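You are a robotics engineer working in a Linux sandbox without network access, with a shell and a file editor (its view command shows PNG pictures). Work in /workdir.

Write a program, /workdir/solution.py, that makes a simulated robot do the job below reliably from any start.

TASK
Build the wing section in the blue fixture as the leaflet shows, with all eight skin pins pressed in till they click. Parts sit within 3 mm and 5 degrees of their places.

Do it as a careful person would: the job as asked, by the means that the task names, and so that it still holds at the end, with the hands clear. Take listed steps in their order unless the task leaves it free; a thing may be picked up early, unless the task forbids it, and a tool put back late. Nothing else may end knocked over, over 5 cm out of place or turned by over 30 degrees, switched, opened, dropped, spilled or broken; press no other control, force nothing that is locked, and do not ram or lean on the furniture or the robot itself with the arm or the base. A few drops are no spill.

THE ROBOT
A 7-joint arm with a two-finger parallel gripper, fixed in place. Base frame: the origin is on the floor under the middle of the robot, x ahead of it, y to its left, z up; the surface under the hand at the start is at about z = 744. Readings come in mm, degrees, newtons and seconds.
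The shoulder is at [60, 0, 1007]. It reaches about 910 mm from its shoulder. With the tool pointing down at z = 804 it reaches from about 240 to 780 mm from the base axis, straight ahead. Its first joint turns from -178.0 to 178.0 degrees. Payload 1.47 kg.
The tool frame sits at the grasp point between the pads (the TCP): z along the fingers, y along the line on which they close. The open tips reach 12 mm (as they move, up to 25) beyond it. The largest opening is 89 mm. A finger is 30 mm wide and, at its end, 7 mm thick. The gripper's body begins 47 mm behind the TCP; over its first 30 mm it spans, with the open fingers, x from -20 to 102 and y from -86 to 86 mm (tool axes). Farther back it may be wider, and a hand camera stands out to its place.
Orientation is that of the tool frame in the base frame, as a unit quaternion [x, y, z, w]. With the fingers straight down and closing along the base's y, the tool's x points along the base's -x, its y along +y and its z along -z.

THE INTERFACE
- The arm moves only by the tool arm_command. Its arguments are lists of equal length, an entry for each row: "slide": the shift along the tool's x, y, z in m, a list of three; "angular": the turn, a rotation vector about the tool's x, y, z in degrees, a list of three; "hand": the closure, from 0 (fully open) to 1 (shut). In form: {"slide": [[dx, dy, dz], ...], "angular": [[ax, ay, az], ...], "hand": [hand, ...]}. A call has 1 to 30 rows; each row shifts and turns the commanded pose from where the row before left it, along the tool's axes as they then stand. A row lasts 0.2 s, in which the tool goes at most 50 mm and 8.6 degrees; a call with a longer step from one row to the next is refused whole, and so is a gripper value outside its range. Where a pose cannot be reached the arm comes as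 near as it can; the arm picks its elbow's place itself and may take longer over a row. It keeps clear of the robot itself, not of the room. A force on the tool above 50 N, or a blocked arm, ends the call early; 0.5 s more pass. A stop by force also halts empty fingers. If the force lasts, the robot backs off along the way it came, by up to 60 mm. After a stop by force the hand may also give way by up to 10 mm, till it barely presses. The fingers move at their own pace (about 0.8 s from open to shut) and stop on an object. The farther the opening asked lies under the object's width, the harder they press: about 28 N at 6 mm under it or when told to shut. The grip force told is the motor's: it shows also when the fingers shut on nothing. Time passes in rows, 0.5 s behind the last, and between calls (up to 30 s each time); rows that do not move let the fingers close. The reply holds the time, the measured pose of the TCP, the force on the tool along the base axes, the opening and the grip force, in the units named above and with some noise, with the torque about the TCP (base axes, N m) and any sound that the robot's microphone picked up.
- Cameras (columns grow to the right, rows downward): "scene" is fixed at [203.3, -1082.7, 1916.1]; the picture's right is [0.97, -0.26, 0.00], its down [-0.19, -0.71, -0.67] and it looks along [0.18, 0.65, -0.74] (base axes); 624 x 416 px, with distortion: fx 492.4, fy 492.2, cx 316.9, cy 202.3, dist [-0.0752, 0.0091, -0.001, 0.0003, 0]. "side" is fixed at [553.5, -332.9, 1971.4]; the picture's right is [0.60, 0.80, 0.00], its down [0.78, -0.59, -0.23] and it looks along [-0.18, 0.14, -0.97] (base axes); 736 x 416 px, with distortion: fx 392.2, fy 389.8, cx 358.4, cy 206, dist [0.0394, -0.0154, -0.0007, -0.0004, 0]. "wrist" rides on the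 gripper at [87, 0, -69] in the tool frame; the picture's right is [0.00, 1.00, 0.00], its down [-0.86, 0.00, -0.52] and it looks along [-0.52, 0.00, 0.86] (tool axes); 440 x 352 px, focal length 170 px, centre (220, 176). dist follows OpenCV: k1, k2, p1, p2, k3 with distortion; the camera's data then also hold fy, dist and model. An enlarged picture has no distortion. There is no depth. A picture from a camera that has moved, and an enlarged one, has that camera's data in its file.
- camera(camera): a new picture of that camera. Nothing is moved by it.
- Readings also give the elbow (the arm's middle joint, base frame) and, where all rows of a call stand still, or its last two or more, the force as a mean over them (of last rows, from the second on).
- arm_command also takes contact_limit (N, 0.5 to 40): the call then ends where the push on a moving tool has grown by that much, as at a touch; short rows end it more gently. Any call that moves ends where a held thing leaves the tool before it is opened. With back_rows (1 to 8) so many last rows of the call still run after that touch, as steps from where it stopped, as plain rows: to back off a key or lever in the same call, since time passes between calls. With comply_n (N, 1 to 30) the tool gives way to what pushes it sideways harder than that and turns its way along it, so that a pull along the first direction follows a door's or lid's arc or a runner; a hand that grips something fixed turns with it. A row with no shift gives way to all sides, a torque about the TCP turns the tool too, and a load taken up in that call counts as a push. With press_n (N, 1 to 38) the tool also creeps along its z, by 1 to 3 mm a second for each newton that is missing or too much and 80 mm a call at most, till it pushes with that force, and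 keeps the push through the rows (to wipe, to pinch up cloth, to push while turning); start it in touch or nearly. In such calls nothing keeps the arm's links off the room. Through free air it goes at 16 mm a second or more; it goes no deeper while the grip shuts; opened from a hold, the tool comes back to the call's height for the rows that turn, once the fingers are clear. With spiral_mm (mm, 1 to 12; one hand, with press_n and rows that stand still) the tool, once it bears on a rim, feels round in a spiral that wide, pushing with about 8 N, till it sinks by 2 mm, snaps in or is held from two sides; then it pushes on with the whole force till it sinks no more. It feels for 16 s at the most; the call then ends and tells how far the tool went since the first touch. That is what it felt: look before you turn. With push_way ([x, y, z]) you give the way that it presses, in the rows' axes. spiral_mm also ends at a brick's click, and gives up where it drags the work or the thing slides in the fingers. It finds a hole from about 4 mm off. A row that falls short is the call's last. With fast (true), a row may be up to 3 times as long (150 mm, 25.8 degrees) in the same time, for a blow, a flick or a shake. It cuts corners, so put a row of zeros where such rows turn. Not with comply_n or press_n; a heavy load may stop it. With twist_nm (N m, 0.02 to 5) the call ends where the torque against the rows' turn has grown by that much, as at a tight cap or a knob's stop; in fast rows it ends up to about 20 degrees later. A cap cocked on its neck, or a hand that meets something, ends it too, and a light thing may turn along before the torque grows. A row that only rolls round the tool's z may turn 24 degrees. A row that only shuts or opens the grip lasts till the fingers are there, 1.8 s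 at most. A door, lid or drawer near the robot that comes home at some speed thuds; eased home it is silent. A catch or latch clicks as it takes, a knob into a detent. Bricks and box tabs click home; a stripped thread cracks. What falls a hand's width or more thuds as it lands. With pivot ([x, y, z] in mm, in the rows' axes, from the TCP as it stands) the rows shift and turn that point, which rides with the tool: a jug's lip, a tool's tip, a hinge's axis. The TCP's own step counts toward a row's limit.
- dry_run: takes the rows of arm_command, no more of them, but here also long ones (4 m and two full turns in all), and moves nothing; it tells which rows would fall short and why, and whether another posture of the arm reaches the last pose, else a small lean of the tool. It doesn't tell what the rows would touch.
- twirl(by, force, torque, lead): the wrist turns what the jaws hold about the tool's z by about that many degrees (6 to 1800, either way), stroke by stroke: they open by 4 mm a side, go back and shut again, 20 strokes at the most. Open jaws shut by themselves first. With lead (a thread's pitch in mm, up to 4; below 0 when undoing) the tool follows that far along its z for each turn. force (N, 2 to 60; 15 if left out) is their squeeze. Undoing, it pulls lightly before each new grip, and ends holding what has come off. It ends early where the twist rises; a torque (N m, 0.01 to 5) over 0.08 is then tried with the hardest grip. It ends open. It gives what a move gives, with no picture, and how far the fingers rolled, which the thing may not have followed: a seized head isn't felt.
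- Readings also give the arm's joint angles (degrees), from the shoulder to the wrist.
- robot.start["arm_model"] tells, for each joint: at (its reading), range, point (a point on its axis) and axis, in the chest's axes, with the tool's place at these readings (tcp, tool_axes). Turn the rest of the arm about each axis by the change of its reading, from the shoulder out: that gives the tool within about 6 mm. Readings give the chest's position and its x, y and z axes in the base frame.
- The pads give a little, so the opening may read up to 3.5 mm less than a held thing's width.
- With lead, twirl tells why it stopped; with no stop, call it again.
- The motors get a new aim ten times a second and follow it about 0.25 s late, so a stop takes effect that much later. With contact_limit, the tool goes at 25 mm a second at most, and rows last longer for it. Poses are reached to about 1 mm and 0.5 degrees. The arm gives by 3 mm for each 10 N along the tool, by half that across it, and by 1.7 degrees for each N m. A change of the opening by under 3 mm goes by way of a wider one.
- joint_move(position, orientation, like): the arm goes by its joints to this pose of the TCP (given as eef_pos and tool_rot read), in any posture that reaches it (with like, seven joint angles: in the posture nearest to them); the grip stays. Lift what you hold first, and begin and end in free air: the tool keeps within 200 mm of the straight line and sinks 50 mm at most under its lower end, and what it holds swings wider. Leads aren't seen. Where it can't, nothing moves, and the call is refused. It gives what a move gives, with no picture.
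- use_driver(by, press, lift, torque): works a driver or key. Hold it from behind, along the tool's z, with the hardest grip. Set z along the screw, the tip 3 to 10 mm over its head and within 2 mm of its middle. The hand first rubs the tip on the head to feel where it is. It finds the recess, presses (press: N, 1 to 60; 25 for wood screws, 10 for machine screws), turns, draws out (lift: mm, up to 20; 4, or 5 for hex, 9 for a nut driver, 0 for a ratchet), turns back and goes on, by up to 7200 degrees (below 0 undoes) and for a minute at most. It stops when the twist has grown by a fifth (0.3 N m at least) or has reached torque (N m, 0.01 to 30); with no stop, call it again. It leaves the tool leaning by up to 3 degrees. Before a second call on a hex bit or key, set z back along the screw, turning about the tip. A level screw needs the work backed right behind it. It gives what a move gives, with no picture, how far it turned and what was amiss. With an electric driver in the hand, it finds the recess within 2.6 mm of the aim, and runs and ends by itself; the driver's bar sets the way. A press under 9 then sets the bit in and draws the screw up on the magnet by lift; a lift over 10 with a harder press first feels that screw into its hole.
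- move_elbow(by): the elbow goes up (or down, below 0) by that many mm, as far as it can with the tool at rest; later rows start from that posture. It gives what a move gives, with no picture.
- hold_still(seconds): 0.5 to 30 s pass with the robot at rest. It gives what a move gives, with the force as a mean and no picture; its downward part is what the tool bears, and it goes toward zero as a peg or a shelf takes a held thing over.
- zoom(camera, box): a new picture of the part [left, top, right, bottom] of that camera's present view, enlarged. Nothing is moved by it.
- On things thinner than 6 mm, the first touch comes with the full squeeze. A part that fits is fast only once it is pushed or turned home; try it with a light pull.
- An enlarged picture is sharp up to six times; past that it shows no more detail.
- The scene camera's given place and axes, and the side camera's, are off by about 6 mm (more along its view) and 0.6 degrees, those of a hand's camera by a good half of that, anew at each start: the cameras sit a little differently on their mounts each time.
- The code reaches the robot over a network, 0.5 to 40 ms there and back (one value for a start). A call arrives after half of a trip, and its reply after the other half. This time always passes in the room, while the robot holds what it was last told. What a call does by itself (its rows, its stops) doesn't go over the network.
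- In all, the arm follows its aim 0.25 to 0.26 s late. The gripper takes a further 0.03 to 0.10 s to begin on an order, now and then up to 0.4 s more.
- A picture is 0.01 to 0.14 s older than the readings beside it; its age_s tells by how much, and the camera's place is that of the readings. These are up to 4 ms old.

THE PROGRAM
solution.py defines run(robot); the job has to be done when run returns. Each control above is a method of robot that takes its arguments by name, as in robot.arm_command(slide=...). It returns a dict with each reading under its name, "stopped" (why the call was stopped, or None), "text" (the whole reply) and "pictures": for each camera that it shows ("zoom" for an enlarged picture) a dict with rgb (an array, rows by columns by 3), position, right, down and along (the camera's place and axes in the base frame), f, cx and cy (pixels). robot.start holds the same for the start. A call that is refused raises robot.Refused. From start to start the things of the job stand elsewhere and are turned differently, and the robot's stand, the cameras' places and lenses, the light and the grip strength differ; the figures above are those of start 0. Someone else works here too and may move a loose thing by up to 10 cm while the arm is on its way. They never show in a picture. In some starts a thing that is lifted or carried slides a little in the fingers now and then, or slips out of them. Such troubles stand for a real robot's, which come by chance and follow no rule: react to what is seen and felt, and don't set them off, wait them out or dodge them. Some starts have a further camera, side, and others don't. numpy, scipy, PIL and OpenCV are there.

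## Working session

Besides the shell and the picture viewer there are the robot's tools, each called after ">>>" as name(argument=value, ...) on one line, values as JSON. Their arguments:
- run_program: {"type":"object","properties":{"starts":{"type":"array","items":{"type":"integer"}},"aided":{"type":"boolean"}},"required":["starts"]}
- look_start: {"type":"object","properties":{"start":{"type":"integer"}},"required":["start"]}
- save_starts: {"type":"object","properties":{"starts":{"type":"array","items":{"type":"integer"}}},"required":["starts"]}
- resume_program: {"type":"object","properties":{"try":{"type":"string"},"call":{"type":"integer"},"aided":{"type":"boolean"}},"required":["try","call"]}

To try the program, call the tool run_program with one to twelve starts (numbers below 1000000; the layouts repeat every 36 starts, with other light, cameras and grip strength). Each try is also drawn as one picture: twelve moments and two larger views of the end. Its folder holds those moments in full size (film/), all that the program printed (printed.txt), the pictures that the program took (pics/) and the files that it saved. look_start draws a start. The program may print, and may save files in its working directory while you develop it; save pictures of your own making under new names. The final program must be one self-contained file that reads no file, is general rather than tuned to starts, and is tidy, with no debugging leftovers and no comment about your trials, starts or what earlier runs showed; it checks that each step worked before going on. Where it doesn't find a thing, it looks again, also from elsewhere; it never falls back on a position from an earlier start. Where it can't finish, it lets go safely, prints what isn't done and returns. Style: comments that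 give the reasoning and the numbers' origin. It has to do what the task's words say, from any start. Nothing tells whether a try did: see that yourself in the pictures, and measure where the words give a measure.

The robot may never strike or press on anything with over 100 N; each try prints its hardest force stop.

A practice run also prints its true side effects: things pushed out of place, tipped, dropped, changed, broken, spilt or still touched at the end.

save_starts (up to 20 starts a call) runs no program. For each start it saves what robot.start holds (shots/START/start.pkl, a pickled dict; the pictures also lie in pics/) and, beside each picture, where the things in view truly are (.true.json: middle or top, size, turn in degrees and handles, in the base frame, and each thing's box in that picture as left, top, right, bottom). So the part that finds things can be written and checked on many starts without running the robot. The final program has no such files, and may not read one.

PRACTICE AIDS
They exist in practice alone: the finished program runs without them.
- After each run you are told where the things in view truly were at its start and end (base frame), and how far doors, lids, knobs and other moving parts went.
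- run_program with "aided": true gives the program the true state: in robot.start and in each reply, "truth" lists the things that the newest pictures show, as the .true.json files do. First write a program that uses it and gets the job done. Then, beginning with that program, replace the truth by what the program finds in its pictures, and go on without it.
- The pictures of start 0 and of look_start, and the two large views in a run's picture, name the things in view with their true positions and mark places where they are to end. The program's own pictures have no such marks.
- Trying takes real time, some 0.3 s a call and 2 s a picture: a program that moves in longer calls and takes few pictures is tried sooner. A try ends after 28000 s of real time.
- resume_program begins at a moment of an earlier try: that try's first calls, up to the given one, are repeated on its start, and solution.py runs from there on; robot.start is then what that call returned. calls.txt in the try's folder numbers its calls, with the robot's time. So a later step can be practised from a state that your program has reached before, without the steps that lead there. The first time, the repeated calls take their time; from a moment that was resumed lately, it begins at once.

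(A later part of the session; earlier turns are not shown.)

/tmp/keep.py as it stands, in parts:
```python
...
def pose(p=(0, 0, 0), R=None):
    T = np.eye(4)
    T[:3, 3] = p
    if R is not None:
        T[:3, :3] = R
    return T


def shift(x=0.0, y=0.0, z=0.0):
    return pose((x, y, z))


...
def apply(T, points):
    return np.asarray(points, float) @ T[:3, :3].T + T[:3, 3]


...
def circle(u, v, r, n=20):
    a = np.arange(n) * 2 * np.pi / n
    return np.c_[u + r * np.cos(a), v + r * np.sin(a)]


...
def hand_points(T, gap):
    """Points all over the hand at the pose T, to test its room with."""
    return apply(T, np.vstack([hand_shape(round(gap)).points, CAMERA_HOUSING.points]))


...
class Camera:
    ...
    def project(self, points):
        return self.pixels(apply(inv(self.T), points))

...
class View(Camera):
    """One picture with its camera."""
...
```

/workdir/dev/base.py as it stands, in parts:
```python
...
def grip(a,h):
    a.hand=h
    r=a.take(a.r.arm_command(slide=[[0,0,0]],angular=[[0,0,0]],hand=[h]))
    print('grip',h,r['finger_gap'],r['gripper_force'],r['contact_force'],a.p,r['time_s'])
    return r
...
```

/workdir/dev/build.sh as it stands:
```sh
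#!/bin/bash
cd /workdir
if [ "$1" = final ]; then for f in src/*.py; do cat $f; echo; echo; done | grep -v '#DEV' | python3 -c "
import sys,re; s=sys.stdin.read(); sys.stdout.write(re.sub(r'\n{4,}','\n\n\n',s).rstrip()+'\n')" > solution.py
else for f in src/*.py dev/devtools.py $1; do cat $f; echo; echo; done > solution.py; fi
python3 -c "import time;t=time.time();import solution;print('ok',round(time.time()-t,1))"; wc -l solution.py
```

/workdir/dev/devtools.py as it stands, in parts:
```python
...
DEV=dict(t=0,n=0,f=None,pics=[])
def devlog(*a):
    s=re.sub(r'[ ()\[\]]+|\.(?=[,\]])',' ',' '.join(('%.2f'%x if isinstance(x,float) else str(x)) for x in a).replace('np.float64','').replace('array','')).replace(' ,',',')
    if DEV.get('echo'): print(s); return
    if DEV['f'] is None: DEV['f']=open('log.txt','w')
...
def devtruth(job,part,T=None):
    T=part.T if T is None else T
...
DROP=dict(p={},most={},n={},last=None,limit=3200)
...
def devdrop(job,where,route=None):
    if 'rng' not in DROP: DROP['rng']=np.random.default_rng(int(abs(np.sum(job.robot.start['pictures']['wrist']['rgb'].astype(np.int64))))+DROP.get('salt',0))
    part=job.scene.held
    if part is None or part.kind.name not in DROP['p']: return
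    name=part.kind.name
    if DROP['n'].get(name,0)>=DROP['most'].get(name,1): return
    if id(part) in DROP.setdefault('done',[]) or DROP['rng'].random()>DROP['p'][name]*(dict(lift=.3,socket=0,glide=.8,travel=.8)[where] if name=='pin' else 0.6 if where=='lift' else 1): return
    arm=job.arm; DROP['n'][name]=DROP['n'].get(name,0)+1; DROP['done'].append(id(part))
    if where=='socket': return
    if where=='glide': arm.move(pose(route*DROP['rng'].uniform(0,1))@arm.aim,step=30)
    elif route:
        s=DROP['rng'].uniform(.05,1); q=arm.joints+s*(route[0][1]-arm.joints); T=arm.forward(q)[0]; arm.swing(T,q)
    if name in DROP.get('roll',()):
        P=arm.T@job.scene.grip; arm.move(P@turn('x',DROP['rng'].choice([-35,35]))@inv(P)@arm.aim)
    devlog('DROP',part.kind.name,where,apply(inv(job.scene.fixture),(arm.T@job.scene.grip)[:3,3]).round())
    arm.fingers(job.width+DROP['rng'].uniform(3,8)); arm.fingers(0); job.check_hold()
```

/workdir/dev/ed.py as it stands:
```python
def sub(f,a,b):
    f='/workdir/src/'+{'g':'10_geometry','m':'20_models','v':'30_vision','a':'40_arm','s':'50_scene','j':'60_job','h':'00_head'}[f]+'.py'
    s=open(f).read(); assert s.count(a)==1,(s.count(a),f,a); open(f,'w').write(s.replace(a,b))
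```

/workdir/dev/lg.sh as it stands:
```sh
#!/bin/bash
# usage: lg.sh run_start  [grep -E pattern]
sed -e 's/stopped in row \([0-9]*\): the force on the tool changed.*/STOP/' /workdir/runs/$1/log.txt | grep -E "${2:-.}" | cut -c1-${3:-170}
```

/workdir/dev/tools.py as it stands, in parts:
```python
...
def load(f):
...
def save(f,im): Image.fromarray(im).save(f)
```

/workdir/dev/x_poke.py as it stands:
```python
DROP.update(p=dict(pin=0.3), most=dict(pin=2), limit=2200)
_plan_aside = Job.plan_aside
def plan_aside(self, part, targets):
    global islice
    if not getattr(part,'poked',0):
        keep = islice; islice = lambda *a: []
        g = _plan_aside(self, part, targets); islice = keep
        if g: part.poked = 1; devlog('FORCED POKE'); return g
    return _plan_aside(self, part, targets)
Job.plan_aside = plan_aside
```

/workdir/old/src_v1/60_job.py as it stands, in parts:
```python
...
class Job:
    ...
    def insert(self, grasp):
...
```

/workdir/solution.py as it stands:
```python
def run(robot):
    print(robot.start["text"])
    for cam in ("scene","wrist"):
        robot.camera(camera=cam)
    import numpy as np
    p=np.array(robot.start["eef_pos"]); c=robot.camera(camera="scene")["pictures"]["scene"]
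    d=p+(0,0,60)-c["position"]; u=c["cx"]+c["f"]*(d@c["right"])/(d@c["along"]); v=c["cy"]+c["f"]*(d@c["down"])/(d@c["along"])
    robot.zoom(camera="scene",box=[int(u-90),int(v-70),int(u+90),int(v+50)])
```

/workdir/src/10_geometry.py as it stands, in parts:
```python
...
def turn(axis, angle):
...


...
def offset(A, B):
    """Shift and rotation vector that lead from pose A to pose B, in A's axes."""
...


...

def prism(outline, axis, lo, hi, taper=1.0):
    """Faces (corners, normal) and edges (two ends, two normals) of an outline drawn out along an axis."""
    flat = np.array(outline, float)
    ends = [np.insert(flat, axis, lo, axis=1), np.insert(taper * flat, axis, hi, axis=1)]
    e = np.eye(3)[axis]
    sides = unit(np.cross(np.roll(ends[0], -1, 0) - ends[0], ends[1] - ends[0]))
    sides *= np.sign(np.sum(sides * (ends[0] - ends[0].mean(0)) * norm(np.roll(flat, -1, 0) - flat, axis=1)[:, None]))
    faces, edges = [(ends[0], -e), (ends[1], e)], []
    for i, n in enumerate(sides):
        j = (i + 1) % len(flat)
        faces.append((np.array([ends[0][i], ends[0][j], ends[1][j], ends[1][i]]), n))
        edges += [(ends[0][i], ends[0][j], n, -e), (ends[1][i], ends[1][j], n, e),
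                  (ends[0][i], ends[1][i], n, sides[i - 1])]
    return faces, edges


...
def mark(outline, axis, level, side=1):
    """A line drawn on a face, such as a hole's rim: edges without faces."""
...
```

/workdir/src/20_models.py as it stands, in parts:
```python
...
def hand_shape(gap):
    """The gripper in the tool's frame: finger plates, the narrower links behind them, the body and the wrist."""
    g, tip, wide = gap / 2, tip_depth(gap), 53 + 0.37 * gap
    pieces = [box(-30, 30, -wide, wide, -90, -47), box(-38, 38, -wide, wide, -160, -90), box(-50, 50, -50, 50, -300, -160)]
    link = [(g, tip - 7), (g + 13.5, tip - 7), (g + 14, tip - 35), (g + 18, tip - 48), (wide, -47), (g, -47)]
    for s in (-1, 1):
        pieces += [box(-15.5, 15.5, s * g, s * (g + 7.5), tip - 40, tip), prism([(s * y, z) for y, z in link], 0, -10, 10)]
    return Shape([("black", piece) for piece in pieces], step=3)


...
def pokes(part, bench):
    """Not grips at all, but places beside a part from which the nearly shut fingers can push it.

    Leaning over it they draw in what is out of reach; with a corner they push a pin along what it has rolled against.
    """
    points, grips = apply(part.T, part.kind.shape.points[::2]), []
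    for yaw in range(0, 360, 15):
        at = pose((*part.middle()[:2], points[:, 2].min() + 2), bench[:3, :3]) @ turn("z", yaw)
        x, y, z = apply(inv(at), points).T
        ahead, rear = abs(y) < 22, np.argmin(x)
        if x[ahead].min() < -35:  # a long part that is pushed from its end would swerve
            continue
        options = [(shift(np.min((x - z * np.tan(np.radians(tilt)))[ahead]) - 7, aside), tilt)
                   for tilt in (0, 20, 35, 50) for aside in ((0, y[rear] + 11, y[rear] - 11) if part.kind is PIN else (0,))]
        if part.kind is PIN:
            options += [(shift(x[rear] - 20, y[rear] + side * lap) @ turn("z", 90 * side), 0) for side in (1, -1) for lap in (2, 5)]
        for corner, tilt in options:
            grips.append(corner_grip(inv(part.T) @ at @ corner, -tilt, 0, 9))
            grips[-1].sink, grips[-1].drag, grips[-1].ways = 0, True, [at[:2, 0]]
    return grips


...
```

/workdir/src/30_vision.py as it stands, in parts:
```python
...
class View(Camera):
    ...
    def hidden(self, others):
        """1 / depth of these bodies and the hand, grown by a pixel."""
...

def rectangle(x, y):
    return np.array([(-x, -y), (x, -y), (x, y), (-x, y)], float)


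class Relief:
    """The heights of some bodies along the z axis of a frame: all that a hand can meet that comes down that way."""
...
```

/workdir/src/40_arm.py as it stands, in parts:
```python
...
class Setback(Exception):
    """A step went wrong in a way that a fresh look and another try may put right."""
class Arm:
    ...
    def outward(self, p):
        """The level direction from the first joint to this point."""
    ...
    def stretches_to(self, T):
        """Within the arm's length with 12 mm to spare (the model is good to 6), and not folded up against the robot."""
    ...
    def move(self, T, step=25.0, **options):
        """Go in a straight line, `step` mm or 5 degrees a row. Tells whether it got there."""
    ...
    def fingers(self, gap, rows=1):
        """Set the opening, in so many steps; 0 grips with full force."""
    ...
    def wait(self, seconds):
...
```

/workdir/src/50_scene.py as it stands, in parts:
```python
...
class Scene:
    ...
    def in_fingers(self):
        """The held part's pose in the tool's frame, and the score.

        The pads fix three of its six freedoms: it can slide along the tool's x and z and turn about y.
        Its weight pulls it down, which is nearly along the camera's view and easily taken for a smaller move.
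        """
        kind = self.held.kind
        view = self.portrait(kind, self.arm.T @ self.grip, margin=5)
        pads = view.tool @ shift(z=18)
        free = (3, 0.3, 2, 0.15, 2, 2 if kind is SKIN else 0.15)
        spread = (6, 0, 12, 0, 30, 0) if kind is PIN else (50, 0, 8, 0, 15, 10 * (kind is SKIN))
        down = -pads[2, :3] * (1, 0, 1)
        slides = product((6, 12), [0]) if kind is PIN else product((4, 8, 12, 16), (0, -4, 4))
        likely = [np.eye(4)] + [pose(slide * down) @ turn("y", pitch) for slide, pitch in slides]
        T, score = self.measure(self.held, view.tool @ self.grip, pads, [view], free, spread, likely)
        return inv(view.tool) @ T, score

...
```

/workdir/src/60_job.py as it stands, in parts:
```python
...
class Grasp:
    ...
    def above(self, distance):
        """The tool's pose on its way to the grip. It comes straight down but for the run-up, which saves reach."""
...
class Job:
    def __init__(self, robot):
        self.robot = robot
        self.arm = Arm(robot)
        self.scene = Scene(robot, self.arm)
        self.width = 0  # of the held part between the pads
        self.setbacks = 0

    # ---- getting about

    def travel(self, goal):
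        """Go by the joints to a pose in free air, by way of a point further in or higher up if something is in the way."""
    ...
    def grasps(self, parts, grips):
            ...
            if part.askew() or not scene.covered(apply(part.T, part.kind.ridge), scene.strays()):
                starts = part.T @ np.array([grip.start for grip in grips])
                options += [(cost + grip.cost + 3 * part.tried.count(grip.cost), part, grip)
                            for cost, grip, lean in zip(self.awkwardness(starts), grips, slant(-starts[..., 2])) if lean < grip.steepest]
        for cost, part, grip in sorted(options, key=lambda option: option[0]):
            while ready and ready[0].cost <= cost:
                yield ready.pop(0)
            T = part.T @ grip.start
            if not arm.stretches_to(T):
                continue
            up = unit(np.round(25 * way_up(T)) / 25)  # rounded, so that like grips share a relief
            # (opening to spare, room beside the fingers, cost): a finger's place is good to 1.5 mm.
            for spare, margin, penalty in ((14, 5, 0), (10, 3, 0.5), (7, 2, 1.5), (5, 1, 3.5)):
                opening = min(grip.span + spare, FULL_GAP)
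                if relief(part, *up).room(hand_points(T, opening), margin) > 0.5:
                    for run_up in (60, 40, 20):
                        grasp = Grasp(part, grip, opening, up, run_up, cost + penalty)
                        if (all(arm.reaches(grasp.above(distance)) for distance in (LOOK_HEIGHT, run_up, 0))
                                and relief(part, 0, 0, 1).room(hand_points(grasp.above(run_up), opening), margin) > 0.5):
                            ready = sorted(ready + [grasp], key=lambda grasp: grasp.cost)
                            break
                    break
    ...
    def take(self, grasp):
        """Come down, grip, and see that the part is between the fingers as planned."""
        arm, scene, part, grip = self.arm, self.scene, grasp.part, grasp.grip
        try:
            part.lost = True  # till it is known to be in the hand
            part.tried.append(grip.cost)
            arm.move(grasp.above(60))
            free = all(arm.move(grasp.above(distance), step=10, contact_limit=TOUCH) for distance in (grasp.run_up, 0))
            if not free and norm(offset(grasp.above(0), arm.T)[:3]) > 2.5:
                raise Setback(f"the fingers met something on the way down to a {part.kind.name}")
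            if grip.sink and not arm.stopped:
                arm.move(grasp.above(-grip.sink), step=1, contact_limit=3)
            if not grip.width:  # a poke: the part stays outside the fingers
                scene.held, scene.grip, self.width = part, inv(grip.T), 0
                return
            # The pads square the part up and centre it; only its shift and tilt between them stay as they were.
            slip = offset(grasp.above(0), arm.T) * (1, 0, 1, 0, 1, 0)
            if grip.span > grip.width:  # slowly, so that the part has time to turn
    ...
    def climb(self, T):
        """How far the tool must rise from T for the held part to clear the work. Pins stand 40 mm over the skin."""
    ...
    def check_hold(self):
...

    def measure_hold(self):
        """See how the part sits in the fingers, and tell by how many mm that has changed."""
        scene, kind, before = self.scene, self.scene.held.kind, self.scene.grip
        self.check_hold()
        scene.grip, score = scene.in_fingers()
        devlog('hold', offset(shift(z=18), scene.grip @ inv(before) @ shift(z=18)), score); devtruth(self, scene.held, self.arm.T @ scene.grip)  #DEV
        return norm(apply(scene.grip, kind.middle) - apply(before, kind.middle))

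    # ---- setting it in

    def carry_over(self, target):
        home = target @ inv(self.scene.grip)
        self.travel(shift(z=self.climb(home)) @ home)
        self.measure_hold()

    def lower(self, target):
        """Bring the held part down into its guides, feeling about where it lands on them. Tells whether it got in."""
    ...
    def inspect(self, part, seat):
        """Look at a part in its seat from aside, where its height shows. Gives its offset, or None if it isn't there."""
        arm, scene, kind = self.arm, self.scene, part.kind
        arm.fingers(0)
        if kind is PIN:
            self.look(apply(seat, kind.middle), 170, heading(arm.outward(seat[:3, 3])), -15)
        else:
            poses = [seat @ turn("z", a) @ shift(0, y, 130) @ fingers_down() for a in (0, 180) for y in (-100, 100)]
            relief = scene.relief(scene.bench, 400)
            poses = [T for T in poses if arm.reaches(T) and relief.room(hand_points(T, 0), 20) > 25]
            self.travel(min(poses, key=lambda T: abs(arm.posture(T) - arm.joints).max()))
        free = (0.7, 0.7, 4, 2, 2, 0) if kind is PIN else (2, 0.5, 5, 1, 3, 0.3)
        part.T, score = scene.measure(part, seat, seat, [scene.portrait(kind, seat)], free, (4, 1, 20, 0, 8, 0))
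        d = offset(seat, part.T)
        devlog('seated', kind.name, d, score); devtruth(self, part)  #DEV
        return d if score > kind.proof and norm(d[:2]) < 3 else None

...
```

```bash
cd /workdir; ls runs/022_start193/pics; python3 - <<'E'
import glob
from PIL import Image
fs=sorted(glob.glob('runs/022_start193/pics/*.png')); z=[f for f in fs if 'zoom' in f][-1]; w=[f for f in fs if 'wrist' in f][-1]
a=Image.open(z); b=Image.open(w); im=Image.new('RGB',(a.width+b.width,max(a.height,b.height))); im.paste(a,(0,0)); im.paste(b,(a.width,0)); im.save('pics/s1.png')
E
```

```text
612_scene.json
612_scene.png
613_wrist.json
613_wrist.png
614_scene.json
614_scene.png
615_zoom.json
615_zoom.png
```

View /workdir/pics/s1.png

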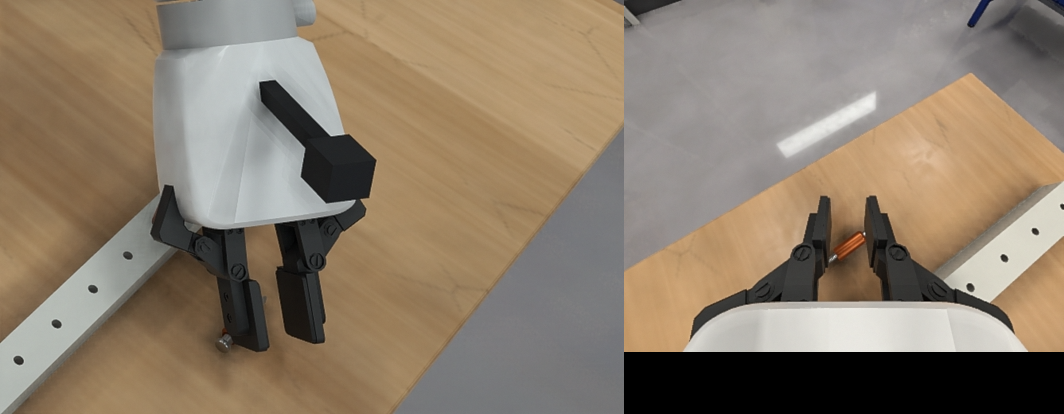

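```bash
cd /workdir; export OMP_NUM_THREADS=1 OPENBLAS_NUM_THREADS=1; cp /tmp/keep.py solution.py; python3 - <<'E'
from solution import *
T=pose([537.5,-430.1,785.6],Rotation.from_quat([-0.436,0.797,-0.202,-0.367]).as_matrix())
for x in (554,590,626):
    P=apply(inv(T),[(x+4.4*np.cos(a),-352+4.4*np.sin(a),797) for a in np.arange(0,6.2,.5)]); print(x,P[np.argmax(P[:,0])],P.mean(0))
import json
c=json.load(open('runs/022_start193/pics/615_zoom.json')); 
from PIL import Image
c['rgb']=np.array(Image.open('runs/022_start193/pics/615_zoom.png').convert('RGB')); v=View(c)
im=cv2.resize(c['rgb'],None,fx=2,fy=2)
for p in v.project(hand_points(T,26)): cv2.circle(im,tuple((2*p).astype(int)),1,(255,0,0),-1)
for x in (554,590,626):
    for p in v.project(apply(shift(x,-352,760),PIN.shape.points[::5])): cv2.circle(im,tuple((2*p).astype(int)),1,(0,255,0),-1)
Image.fromarray(im[:,100:1000]).save('pics/s1.png')
E
```

```text
554 [-36.96  28.77 -60.93] [-39.83  28.   -64.29]
590 [-49.59  -1.57 -75.64] [-52.46  -2.33 -79.  ]
626 [-62.22 -31.9  -90.35] [-65.09 -32.66 -93.7 ]
```

View /workdir/pics/s1.png

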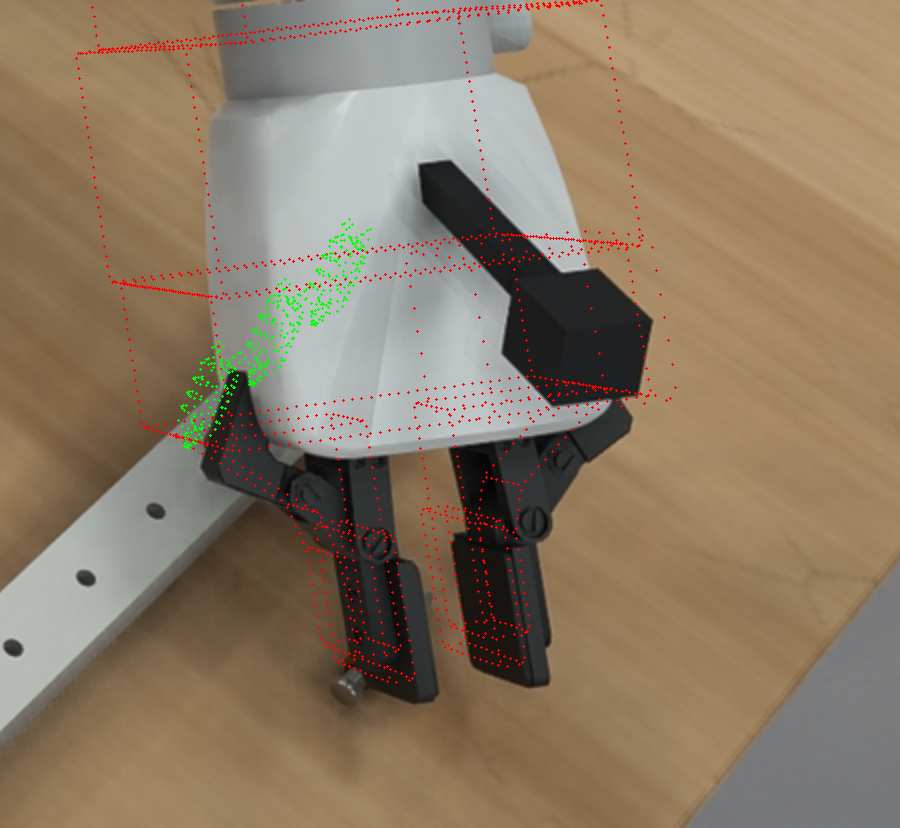

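```bash
cd /workdir; cat > solution.py <<'E'
import numpy as np
from scipy.spatial.transform import Rotation
def run(robot):
    R=Rotation.from_quat(robot.start["tool_rot"]).as_matrix()
    for dz in (3,-3,-2,-2,-2):
        robot.arm_command(slide=[(R.T@[0,0,dz/1000]).tolist()],angular=[[0,0,0]],hand=[1-26/88.7])
        r=robot.hold_still(seconds=2)
        print(r["eef_pos"],r["contact_force"],r["wrist_torque"],r.get("mean force"))
    print(list(robot.start["pictures"]))
    robot.camera(camera="wrist")
E
```

```text
(no output)
```

>>> resume_program(try="020_start193", call=559)

```text
start 193: the program ran to its end; ended at 741 s after 11 calls; force stops 0; side effects: wing pin is still touched; picture: runs/023_start193/film.png
truly, at the start (base frame, mm): wing rib middle [502.0, 438.0, 773.0], turned -90.0 degrees; wing rib middle [502.0, 404.0, 773.0], turned -90.0 degrees; wing rib middle [502.0, 370.0, 773.0], turned -90.0 degrees; wing rib middle [502.0, 336.0, 773.0], turned -90.0 degrees; wing rib middle [502.0, 302.0, 773.0], turned -90.0 degrees; wing spar middle [560.0, -74.0, 758.0], turned 12.0 degrees; stringer middle [486.0, 484.0, 746.0], turned 0.0 degrees; wing spar middle [500.0, -129.0, 758.0], turned 0.0 degrees; stringer middle [438.0, 565.0, 746.0], turned 154.0 degrees; skin panel middle [522.0, -239.0, 754.0], turned 4.0 degrees; skin pin middle [374.0, -352.0, 771.0], turned 0.0 degrees; skin pin middle [410.0, -352.0, 771.0], turned 0.0 degrees; skin pin middle [446.0, -352.0, 771.0], turned 0.0 degrees; skin pin middle [482.0, -352.0, 771.0], turned 0.0 degrees; skin pin middle [518.0, -352.0, 771.0], turned 0.0 degrees; skin pin middle [554.0, -352.0, 771.0], turned 0.0 degrees
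truly, at the end (base frame, mm): wing rib middle [512.0, 201.0, 777.0], turned -90.0 degrees; wing rib middle [512.0, 153.0, 777.0], turned -90.0 degrees; wing rib middle [512.0, 105.0, 777.0], turned -90.0 degrees; wing rib middle [512.0, 57.0, 777.0], turned -90.0 degrees; wing rib middle [512.0, 9.0, 777.0], turned -90.0 degrees; wing spar middle [440.0, 105.0, 784.0], turned 90.0 degrees; wing spar middle [560.0, 105.0, 784.0], turned 90.0 degrees; skin panel middle [500.0, 105.0, 817.0], turned 90.0 degrees; skin pin middle [560.0, 129.0, 817.0], turned 45.0 degrees; skin pin middle [603.0, 186.0, 758.0], turned 72.0 degrees; skin pin middle [440.0, 177.0, 817.0], turned -105.0 degrees; skin pin middle [440.0, 129.0, 817.0], turned 45.0 degrees; skin pin middle [542.0, -422.0, 746.0], turned 91.0 degrees
[536.2, -430.1, 788.8] [0.5, 0.0, 0.5] [0.04, 0.01, -0.01] [0.07, -0.09, 0.06]
[536.4, -429.9, 785.9] [-0.9, 0.6, 1.2] [0.1, -0.12, 0.04] [-0.3, 0.27, 1.43]
[536.8, -429.8, 785.5] [-0.4, 0.2, 3.2] [0.26, -0.2, 0.06] [-0.57, 0.39, 3.31]
[537.5, -429.5, 784.9] [-1.0, 0.5, 4.8] [0.42, -0.26, 0.11] [-0.82, 0.54, 5.27]
[538.6, -429.6, 784.2] [-1.2, 0.7, 7.6] [0.6, -0.38, 0.14] [-1.07, 0.79, 7.71]
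[]
```

```bash
cd /workdir; cat > solution.py <<'E'
import numpy as np, json
from scipy.spatial.transform import Rotation
def run(robot):
    R=Rotation.from_quat(robot.start["tool_rot"]).as_matrix()
    robot.arm_command(slide=[(R.T@[0,0,0.03]).tolist()]*5,angular=[[0,0,0]]*5,hand=[1-26/88.7]*5)
    c=robot.camera(camera="scene")["pictures"]["scene"]
    p=np.array([450,-350,1000.]); v=p+(0,0,80)-c["position"]; h=np.degrees(np.arctan2(v[1],v[0])); out=[]
    for yaw in (h-90,h):
        Q=Rotation.from_euler("z",yaw,degrees=True)*Rotation.from_euler("x",180,degrees=True)
        side=np.cross(v/np.linalg.norm(v),[0,0,1]); side/=np.linalg.norm(side)
        Q=Rotation.from_rotvec(-side*35,degrees=True)*Q
        try: r=robot.joint_move(position=p.tolist(),orientation=Q.as_quat().tolist())
        except robot.Refused as e: print(e); continue
        d=p-110*Q.as_matrix()[:,2]-c["position"]; u=c["cx"]+c["f"]*(d@c["right"])/(d@c["along"]); w=c["cy"]+c["f"]*(d@c["down"])/(d@c["along"])
        robot.zoom(camera="scene",box=[int(u-105),int(w-70),int(u+105),int(w+70)]); out.append((r["eef_pos"],r["tool_rot"]))
    json.dump(out,open("poses.json","w"))
E
```

```text
(no output)
```

>>> resume_program(try="020_start193", call=559)

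```text
start 193: the program ran to its end; ended at 731 s after 6 calls; force stops 0; side effects: none; picture: runs/024_start193/film.png
truly, at the start (base frame, mm): wing rib middle [502.0, 438.0, 773.0], turned -90.0 degrees; wing rib middle [502.0, 404.0, 773.0], turned -90.0 degrees; wing rib middle [502.0, 370.0, 773.0], turned -90.0 degrees; wing rib middle [502.0, 336.0, 773.0], turned -90.0 degrees; wing rib middle [502.0, 302.0, 773.0], turned -90.0 degrees; wing spar middle [560.0, -74.0, 758.0], turned 12.0 degrees; stringer middle [486.0, 484.0, 746.0], turned 0.0 degrees; wing spar middle [500.0, -129.0, 758.0], turned 0.0 degrees; stringer middle [438.0, 565.0, 746.0], turned 154.0 degrees; skin panel middle [522.0, -239.0, 754.0], turned 4.0 degrees; skin pin middle [374.0, -352.0, 771.0], turned 0.0 degrees; skin pin middle [410.0, -352.0, 771.0], turned 0.0 degrees; skin pin middle [446.0, -352.0, 771.0], turned 0.0 degrees; skin pin middle [482.0, -352.0, 771.0], turned 0.0 degrees; skin pin middle [518.0, -352.0, 771.0], turned 0.0 degrees; skin pin middle [554.0, -352.0, 771.0], turned 0.0 degrees
truly, at the end (base frame, mm): wing rib middle [512.0, 201.0, 777.0], turned -90.0 degrees; wing rib middle [512.0, 153.0, 777.0], turned -90.0 degrees; wing rib middle [512.0, 105.0, 777.0], turned -90.0 degrees; wing rib middle [512.0, 57.0, 777.0], turned -90.0 degrees; wing rib middle [512.0, 9.0, 777.0], turned -90.0 degrees; wing spar middle [440.0, 105.0, 784.0], turned 90.0 degrees; wing spar middle [560.0, 105.0, 784.0], turned 90.0 degrees; skin panel middle [500.0, 105.0, 817.0], turned 90.0 degrees; skin pin middle [560.0, 129.0, 817.0], turned 45.0 degrees; skin pin middle [603.0, 186.0, 758.0], turned 72.0 degrees; skin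 pin middle [440.0, 177.0, 817.0], turned -105.0 degrees; skin pin middle [440.0, 129.0, 817.0], turned 45.0 degrees; skin pin middle [542.0, -422.0, 746.0], turned 91.0 degrees; skin pin middle [554.0, -352.0, 771.0], turned 0.0 degrees; skin pin middle [590.0, -352.0, 771.0], turned 0.0 degrees; skin pin middle [626.0, -352.0, 771.0], turned 0.0 degrees
```

```bash
cd /workdir; export OMP_NUM_THREADS=1 OPENBLAS_NUM_THREADS=1; cp /tmp/keep.py solution.py; cat > dev/u11.py <<'E'
import sys; sys.path.insert(0,'/workdir')
from solution import *
import json,glob
from PIL import Image
d='runs/024_start193'; ims=[]
for f,(p,q) in zip(sorted(glob.glob(d+'/pics/*zoom.png')),json.load(open(d+'/poses.json'))):
    c=json.load(open(f[:-3]+'json')); c['rgb']=np.array(Image.open(f).convert('RGB')); v=View(c); T=pose(p,Rotation.from_quat(q).as_matrix())
    im=cv2.resize(c['rgb'],None,fx=1.7,fy=1.7)
    for p in v.project(hand_points(T,26)): cv2.circle(im,tuple((1.7*p).astype(int)),1,(255,0,0),-1)
    cv2.circle(im,tuple((1.7*v.project(apply(T,(-51,0,-78)))).astype(int)),4,(0,255,0),-1)
    ims.append(im[:,200:860])
Image.fromarray(np.hstack(ims)).save('pics/s1.png')
E
python3 dev/u11.py
```

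```text
(no output)
```

View /workdir/pics/s1.png

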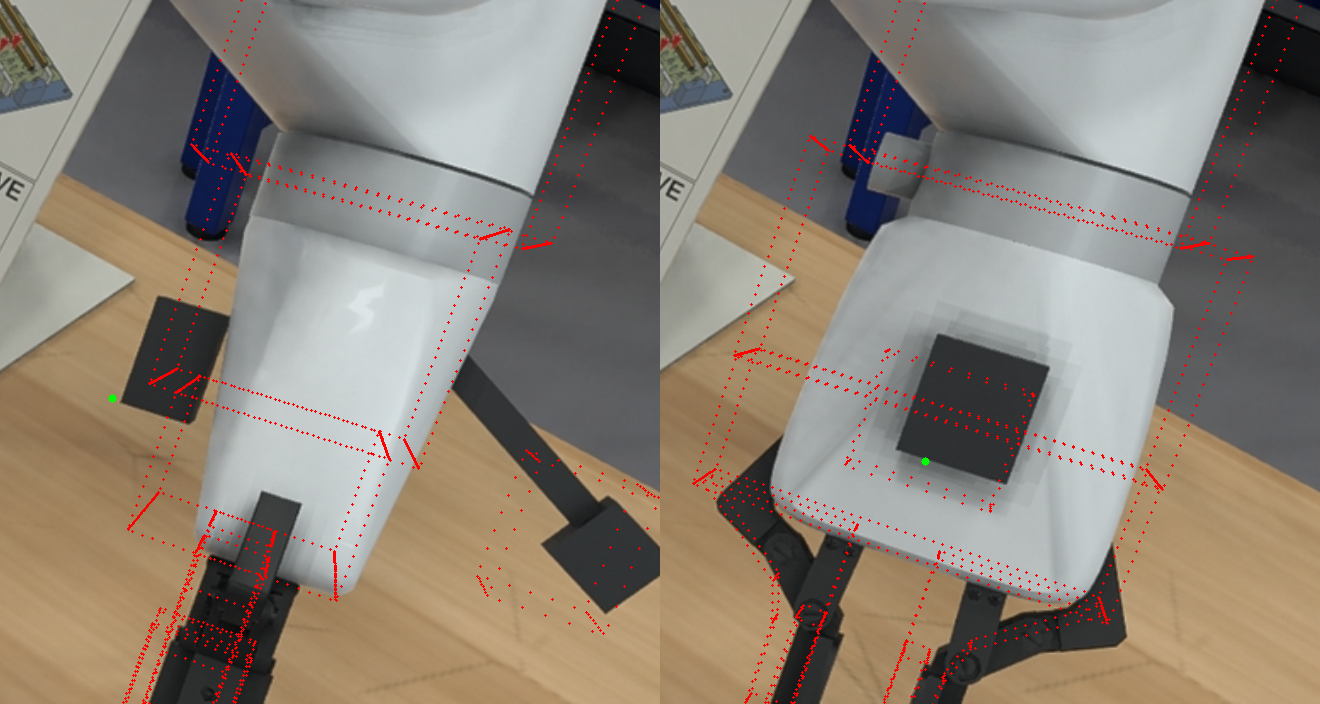

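```bash
cd /workdir; export OMP_NUM_THREADS=1 OPENBLAS_NUM_THREADS=1; python3 - <<'E'
exec(open('dev/ed.py').read())
sub('m','''    """The gripper in the tool's frame: finger plates, the narrower links behind them, the body and the wrist."""
''','''    """The gripper in the tool's frame: the body, the box on its back, the wrist, the finger plates and their links."""
''')
sub('m','''    pieces = [box(-30, 30, -wide, wide, -90, -47), box(-38, 38, -wide, wide, -160, -90), box(-50, 50, -50, 50, -300, -160)]
''','''    pieces = [box(-30, 30, -wide, wide, -90, -47), box(-38, 38, -wide, wide, -160, -90), box(-53, 0, -17, 17, -113, -76),
              box(-50, 50, -50, 50, -300, -160)]
    # Lines across the broad faces, so that a standing pin can't get in between the edges unnoticed.
    lines = [(10, wide, -47), (20, wide, -47), (53, 17, -88), (53, 17, -100)] + [(30, wide, z) for z in (-58, -69, -80)]
    pieces += [mark(rectangle(x, y), 2, z) for x, y, z in lines + [(38, wide, z) for z in range(-150, -90, 12)]]
''')
s=open('src/30_vision.py').read()
r='''def rectangle(x, y):
    return np.array([(-x, -y), (x, -y), (x, y), (-x, y)], float)


'''
assert r in s; open('src/30_vision.py','w').write(s.replace(r,''))
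sub('g','def prism(outline, axis',r+'def prism(outline, axis')
# pokes with shut fingers
sub('j',"opening = min(grip.span + spare, FULL_GAP)","opening = min(grip.span + spare, FULL_GAP) if grip.width else 0")
sub('m',"from which the nearly shut fingers can push it","from which the shut fingers can push it")
sub('m',"y[rear] + 11, y[rear] - 11","y[rear] + 9, y[rear] - 9")
sub('m',"x[rear] - 20, y[rear]","x[rear] - 19, y[rear]")
# blocked poses
sub('j',"""        self.setbacks = 0
""","""        self.setbacks = 0
        self.blocked = []  # poses that the hand could not get down to
""")
sub('j',"""            if not arm.stretches_to(T):
                continue
            up =""","""            if not arm.stretches_to(T) or any(norm(offset(T, B)) < 4 for B in self.blocked):
                continue
            up =""")
sub('j',"""                raise Setback(f"the fingers met something on the way down""","""                self.blocked.append(grasp.above(0))
                raise Setback(f"the fingers met something on the way down""")
# in-hand plausibility
sub('s',"product((6, 12), [0]) if kind is PIN","product((6, 12, 18, 24), [0]) if kind is PIN")
sub('j',"""        return norm(apply(scene.grip, kind.middle) - apply(before, kind.middle))""","""        if score < kind.proof - 0.15:  # the fingers hide much of it
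            scene.grip = before
            raise Setback(f"the {kind.name} can't be made out in the fingers")
        return norm(apply(scene.grip, kind.middle) - apply(before, kind.middle))""")
sub('j',"return d if score > kind.proof and norm(d[:2]) < 3 else None","return d if score > kind.proof and norm(d[:2]) < 3 and d[2] > -4 else None")
E
sed -i "s/    if where=='glide': arm.move(pose(route\*DROP\['rng'\].uniform(0,1))@arm.aim,step=30)/    if where=='glide': arm.move(pose(route*DROP['rng'].uniform(0,1))@arm.aim,step=30)/; s/    arm.fingers(job.width+DROP\['rng'\].uniform(3,8)); arm.fingers(0); job.check_hold()/    arm.fingers(job.width+DROP['rng'].uniform(3,8)); arm.wait(0.5); arm.fingers(0); job.check_hold(); raise Setback('injected drop: still held')/" dev/devtools.py; tail -2 dev/devtools.py; dev/build.sh; python3 dev/u11.py; for s in 020_start19[23457] 019_*; do :; done; grep -h " hold .* 0\.[0-3].$" runs/019*/log.txt runs/020*/log.txt; grep -l " hold .* 0\.[0-3].$" runs/019*/log.txt runs/020*/log.txt
```

```text
    devlog('DROP',part.kind.name,where,apply(inv(job.scene.fixture),(arm.T@job.scene.grip)[:3,3]).round())
    arm.fingers(job.width+DROP['rng'].uniform(3,8)); arm.wait(0.5); arm.fingers(0); job.check_hold(); raise Setback('injected drop: still held')
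ok 0.4
1943 solution.py
154.9 hold 2.49 0.02 3.19 -0.01 3.84 -0. 0.38
159.5 hold 0. -0. 0. -0. -0. 0  0.00
409.6 hold -0.67 0.03 12.67 0. 0.16 0. 0.32
389.9 hold 0.09 0.06 0.34 -0.04 -0.29 -0. 0.11
393.5 hold -0.85 0.01 12.68 -0. 0.14 0. 0.25
runs/020_start188/log.txt
runs/020_start193/log.txt
runs/020_start198/log.txt
```

```bash
cd /workdir; dev/lg.sh 020_start188 "." 150 | awk '$1>=138 && $1<=195' | grep -v "blob\|flat" | head -50; for s in 020_start188 020_start197 020_start194 020_start192; do echo == $s; dev/lg.sh $s "hunt|DROP|SETBACK|ASIDE|STAND" 130; done
```

```text
143.2 grasped 27.10 0.2 -0.1 -0.1 -0.94 0. 1.32 -0. 0.1 -0. 
143.2 hold -0.32 0.03 -0.67 -0.07 -0.05 0.18 0.93
143.2  truth-est 0.67 -0.31 -0.22 -91.00 90
145.5 route 2 17.17
150.8  scanned 0.45 0.04 0.77 0. -2.33 0.01 0.78 0.86
150.8 hold 2.76 0.13 3.77 -0.03 -1.61 0. 0.86
150.8  truth-est 1.32 -0.06 -0.46 90.00 2
154.9  scanned 2.49 0.02 3.19 -0.01 3.84 -0. 0.00 0.38
154.9 hold 2.49 0.02 3.19 -0.01 3.84 -0. 0.38
154.9  truth-est 1.01 -0.24 4.26 90.00 0
154.9 in 0, 0 -0.73 1.82 -5.32 3.51 0.15 0.24 short 0 0.1 0.2 0.3 True
156.5  scanned -2.73 -0.04 -3.62 -0.08 -0.89 0.08 0.60 0.92
156.5 hold -2.64 -0.05 -3.83 -0.08 -0.9 0.09 0.92
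156.5  truth-est 1.35 -1.23 -0.12 90.00 0
159.5 hold 0. -0. 0. -0. -0. 0  0.00
159.5  truth-est 0.8 0.42 -0.51 90.00 0
159.5 in 0, 0 -0.45 -0.67 -0.65 -0.07 0.03 0.26 short 0 0.5 -0.7 0.5 True
163.3 plan rib -10. 265. -3  grip 25. 0. 49  z 0. -0. -1  w 6 roll 0 slant 0 open 20 cost 0.16
166.5 hover rib 0.35 -0.1 -0.06 -0.15 -0. 0.01 0.95
166.5  truth-est 0.7 0.19 -1.12 -90.00 0
171.6 grasped 5.90 0.9 0.4 0.1 0.89 -0. 0.1 0. -0.2 0. 
171.6 hold 0.08 0. 0.28 -0.05 -0. 0.1 0.93
171.6  truth-est 1.63 -0.31 -0.84 -90.00 1
176.4 hold -0.08 -0.02 0.1 -0.02 -0.04 0.04 0.94
176.4  truth-est 1.16 0.06 -0.62 -90.00 0
181.3 hold -0.07 0.07 0.07 0.04 -0.04 -0.07 0.94
181.3  truth-est 1.83 0.54 -0.75 -90.00 0
181.3 in 0, 0 0.33 -0.51 0.28 -0.03 -0. -0.04 short 0 -0.3 0.2 1.4 True
187.3 seated rib 0.39 -0.44 0.01 0.11 -0.08 0.1 0.91
187.3  truth-est 1.8 0.5 -0.5 -90.00 0
187.3 plan rib -10. 299. -3  grip 25. 0. 49  z 0. -0. -1  w 6 roll 0 slant 0 open 20 cost 0.18
191.7 hover rib 0.59 0.28 -0.01 -0.23 -0. -0.01 0.96
191.7  truth-est 0.46 -0.22 -1.19 -90.00 0
== 020_start188
42.8 SETBACK stopped on the way: the held thing left the tool; the commanded pose is now the measured one
66.0 hunt rib 53.83 67.06 14.78 -0.28 -0.96 0. 0.91
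107.0 SETBACK the rib slipped out of the fingers
130.6 hunt rib -5.31 232.04 12.23 0.01 -1. 0.01 0.87
130.6 STAND rib -5. 232. 12  grip -0. 29. 50  z 0. -0.8 -0.6 w 27.20 roll 0 slant 40 open 32 cost 13.29 carry 10. 231. -3  
542.5 DROP pin glide -10. -417. 30  
544.4 SETBACK the pin slipped out of the fingers
570.6 hunt pin 0.33 -298.24 -6.05 1. 0.03 -0. 0.78
620.0 DROP pin lift -57. -206. 120  
622.0 SETBACK the pin slipped out of the fingers
646.9 hunt pin -42.29 -215.4 -6.05 0.85 -0.52 -0. 0.81
646.9 ASIDE pin -42. -215. -6  grip -20. -10. 57  z 1. 0. -0  w 0 roll 0 slant 0 open 14 cost 9.02 drag -64. -194. -6  
== 020_start197
160.7 SETBACK the spar slipped out of the fingers
186.4 hunt spar 18.06 -200.61 -4.95 -0.66 0.75 0. 0.84
186.4 ASIDE spar 18. -201. -5  grip 48. -18. 18  z 0. 1. -0  w 36 roll 0 slant 0 open 41 cost 7.59 carry -0. 159. 16  
234.4 hunt spar 0.01 161.57 -12. 0. 0. 1  0.90
247.4 SETBACK the spar slipped out of the fingers
272.9 hunt spar -0.1 -234.08 -12. -0. 0. 1  0.86
432.6 SETBACK stopped on the way: stopped in row 8: the held thing left the tool; the commanded pose is now the measured one
459.4 hunt pin -38.49 -396.92 -6.05 -0.46 0.89 -0. 0.75
513.9 DROP pin glide -84. -342. 33  
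515.8 SETBACK the pin slipped out of the fingers
542.3 hunt pin -70.33 -345.14 -6.05 0.89 0.46 0. 0.73
542.3 ASIDE pin -70. -345. -6  grip -20. -24. 50  z 1. -0. 0  w 0 roll 0 slant 0 open 14 cost 9.01 drag -92. -324. -6  
580.3 hunt pin -80.07 -328.67 -6.05 0.75 0.66 0. 0.71
580.3 ASIDE pin -80. -329. -6  grip -20. 0. 24  z 1. -0. -0  w 12 roll 0 slant 0 open 26 cost 1.56 carry -54. -338. -6  
633.5 hunt pin -53.43 -338.77 -6.05 -0.76 -0.65 0. 0.73
688.8 DROP pin glide -34. -214. 31  
690.6 SETBACK the pin slipped out of the fingers
717.9 hunt pin -21.99 -225.51 -6.05 1. -0.08 -0. 0.78
717.9 ASIDE pin -22. -226. -6  grip -20. 14. 55  z 1. 0. 0  w 0 roll 0 slant 0 open 14 cost 9.00 drag -48. -211. -6  
756.2 hunt pin -27.28 -202.95 -6.05 0.88 -0.48 -0. 0.78
756.2 ASIDE pin -27. -203. -6  grip -20. 0. 24  z 1. -0. -0  w 12 roll 0 slant 0 open 26 cost 1.60 carry -14. -214. -6  
806.1 hunt pin -14.27 -215.19 -6.05 -0.14 -0.99 0. 0.75
== 020_start194
60.0 SETBACK the rib slipped out of the fingers
87.8 hunt rib -7.07 230.63 -3.51 -0. 0. 1  0.84
334.9 DROP pin travel 49. -113. 119  
336.8 SETBACK the pin slipped out of the fingers
362.5 hunt pin 58.3 -153.38 1.14 0.76 -0.6 -0.24 0.74
362.5 ASIDE pin 58. -153. 1  grip -24. 0. 16  z 0.9 -0. 0.4 w 12 roll 0 slant 11 open 22 cost 5.19 carry 100. -184. -6  
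412.4 hunt pin 97.71 -183.15 -6.05 -0.11 -0.99 -0. 0.79
474.4 DROP pin travel -45. -145. 119  
476.2 SETBACK the pin slipped out of the fingers
501.4 hunt pin -47.57 -175.39 -6.05 0.99 0.15 -0. 0.70
501.4 ASIDE pin -48. -175. -6  grip -20. 2. 60  z 1. 0. 0  w 0 roll 0 slant 0 open 14 cost 9.04 drag -77. -168. -6  
537.5 hunt pin -58.02 -163.36 -6.05 0.91 -0.42 -0. 0.72
== 020_start192
240.3 SETBACK the stringer slipped out of the fingers
269.0 hunt stringer -31.95 471.37 -4.38 0.04 -0.07 1. 0.94
```

```bash
cd /workdir; export OMP_NUM_THREADS=1 OPENBLAS_NUM_THREADS=1; python3 - <<'E'
exec(open('dev/ed.py').read())
s=open('src/60_job.py').read()
a=s.index("    def measure_hold(self):"); b=s.index("    # ---- setting it in")
s=s[:a]+'''    def measure_hold(self, in_the_open=False):
        """See how the part sits in the fingers, and tell by how many mm that has changed. Among other things it may be hidden."""
        scene, kind, before = self.scene, self.scene.held.kind, self.scene.grip
        self.check_hold()
        grip, score = scene.in_fingers()
        devlog('hold', offset(shift(z=18), grip @ inv(before) @ shift(z=18)), score); devtruth(self, scene.held, self.arm.T @ grip)  #DEV
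        if score > kind.proof - 0.15:  # the pads cover some of its edges
            scene.grip = grip
        elif in_the_open:
            raise Setback(f"the {kind.name} can't be made out in the fingers")
        return norm(apply(scene.grip, kind.middle) - apply(before, kind.middle))

'''+s[b:]
open('src/60_job.py','w').write(s)
sub('j',"""        self.travel(shift(z=self.climb(home)) @ home)
        self.measure_hold()""","""        self.travel(shift(z=self.climb(home)) @ home)
        self.measure_hold(in_the_open=True)""")
E
cat >> dev/x_poke.py <<'E'
_devdrop = devdrop
def devdrop(job, where, route=None):
    part = job.scene.held
    if part is not None and part.kind in (SPAR, STRINGER) and where == 'lift' and norm(part.T[:2, 3]) > 790 and not DROP.get('far'):
        DROP['far'] = 1; arm = job.arm; P = arm.T @ job.scene.grip
        arm.move(shift(z=-55) @ P @ turn('x', 25 * np.sign(P[:3, 1] @ arm.outward(P[:3, 3])) * (part.kind is SPAR)) @ inv(P) @ arm.aim)
        devlog('DROP far', part.kind.name); arm.fingers(job.width + 20); arm.wait(0.5); arm.fingers(0); job.check_hold()
    _devdrop(job, where, route)
E
dev/build.sh dev/x_poke.py; timeout 500 python3 dev/mc.py pin 300 | cut -c1-200
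```

```text
ok 0.5
1964 solution.py
Counter({'aside seat': 150, 'seat': 136, 'drag aside seat': 8, 'FAIL': 5, 'drag seat': 1}) time [0. 0. 5.]
21 013_start49 [] [   0. -158.   -6.] radius 503
79 012_start40 [] [ 118. -477.   -6.] radius 791
258 013_start80 [] [107. -26.   6.] radius 512
273 012_start42 [] [-98. -71.   6.] radius 402
281 013_start80 [] [ -99. -434.   -6.] radius 567
```

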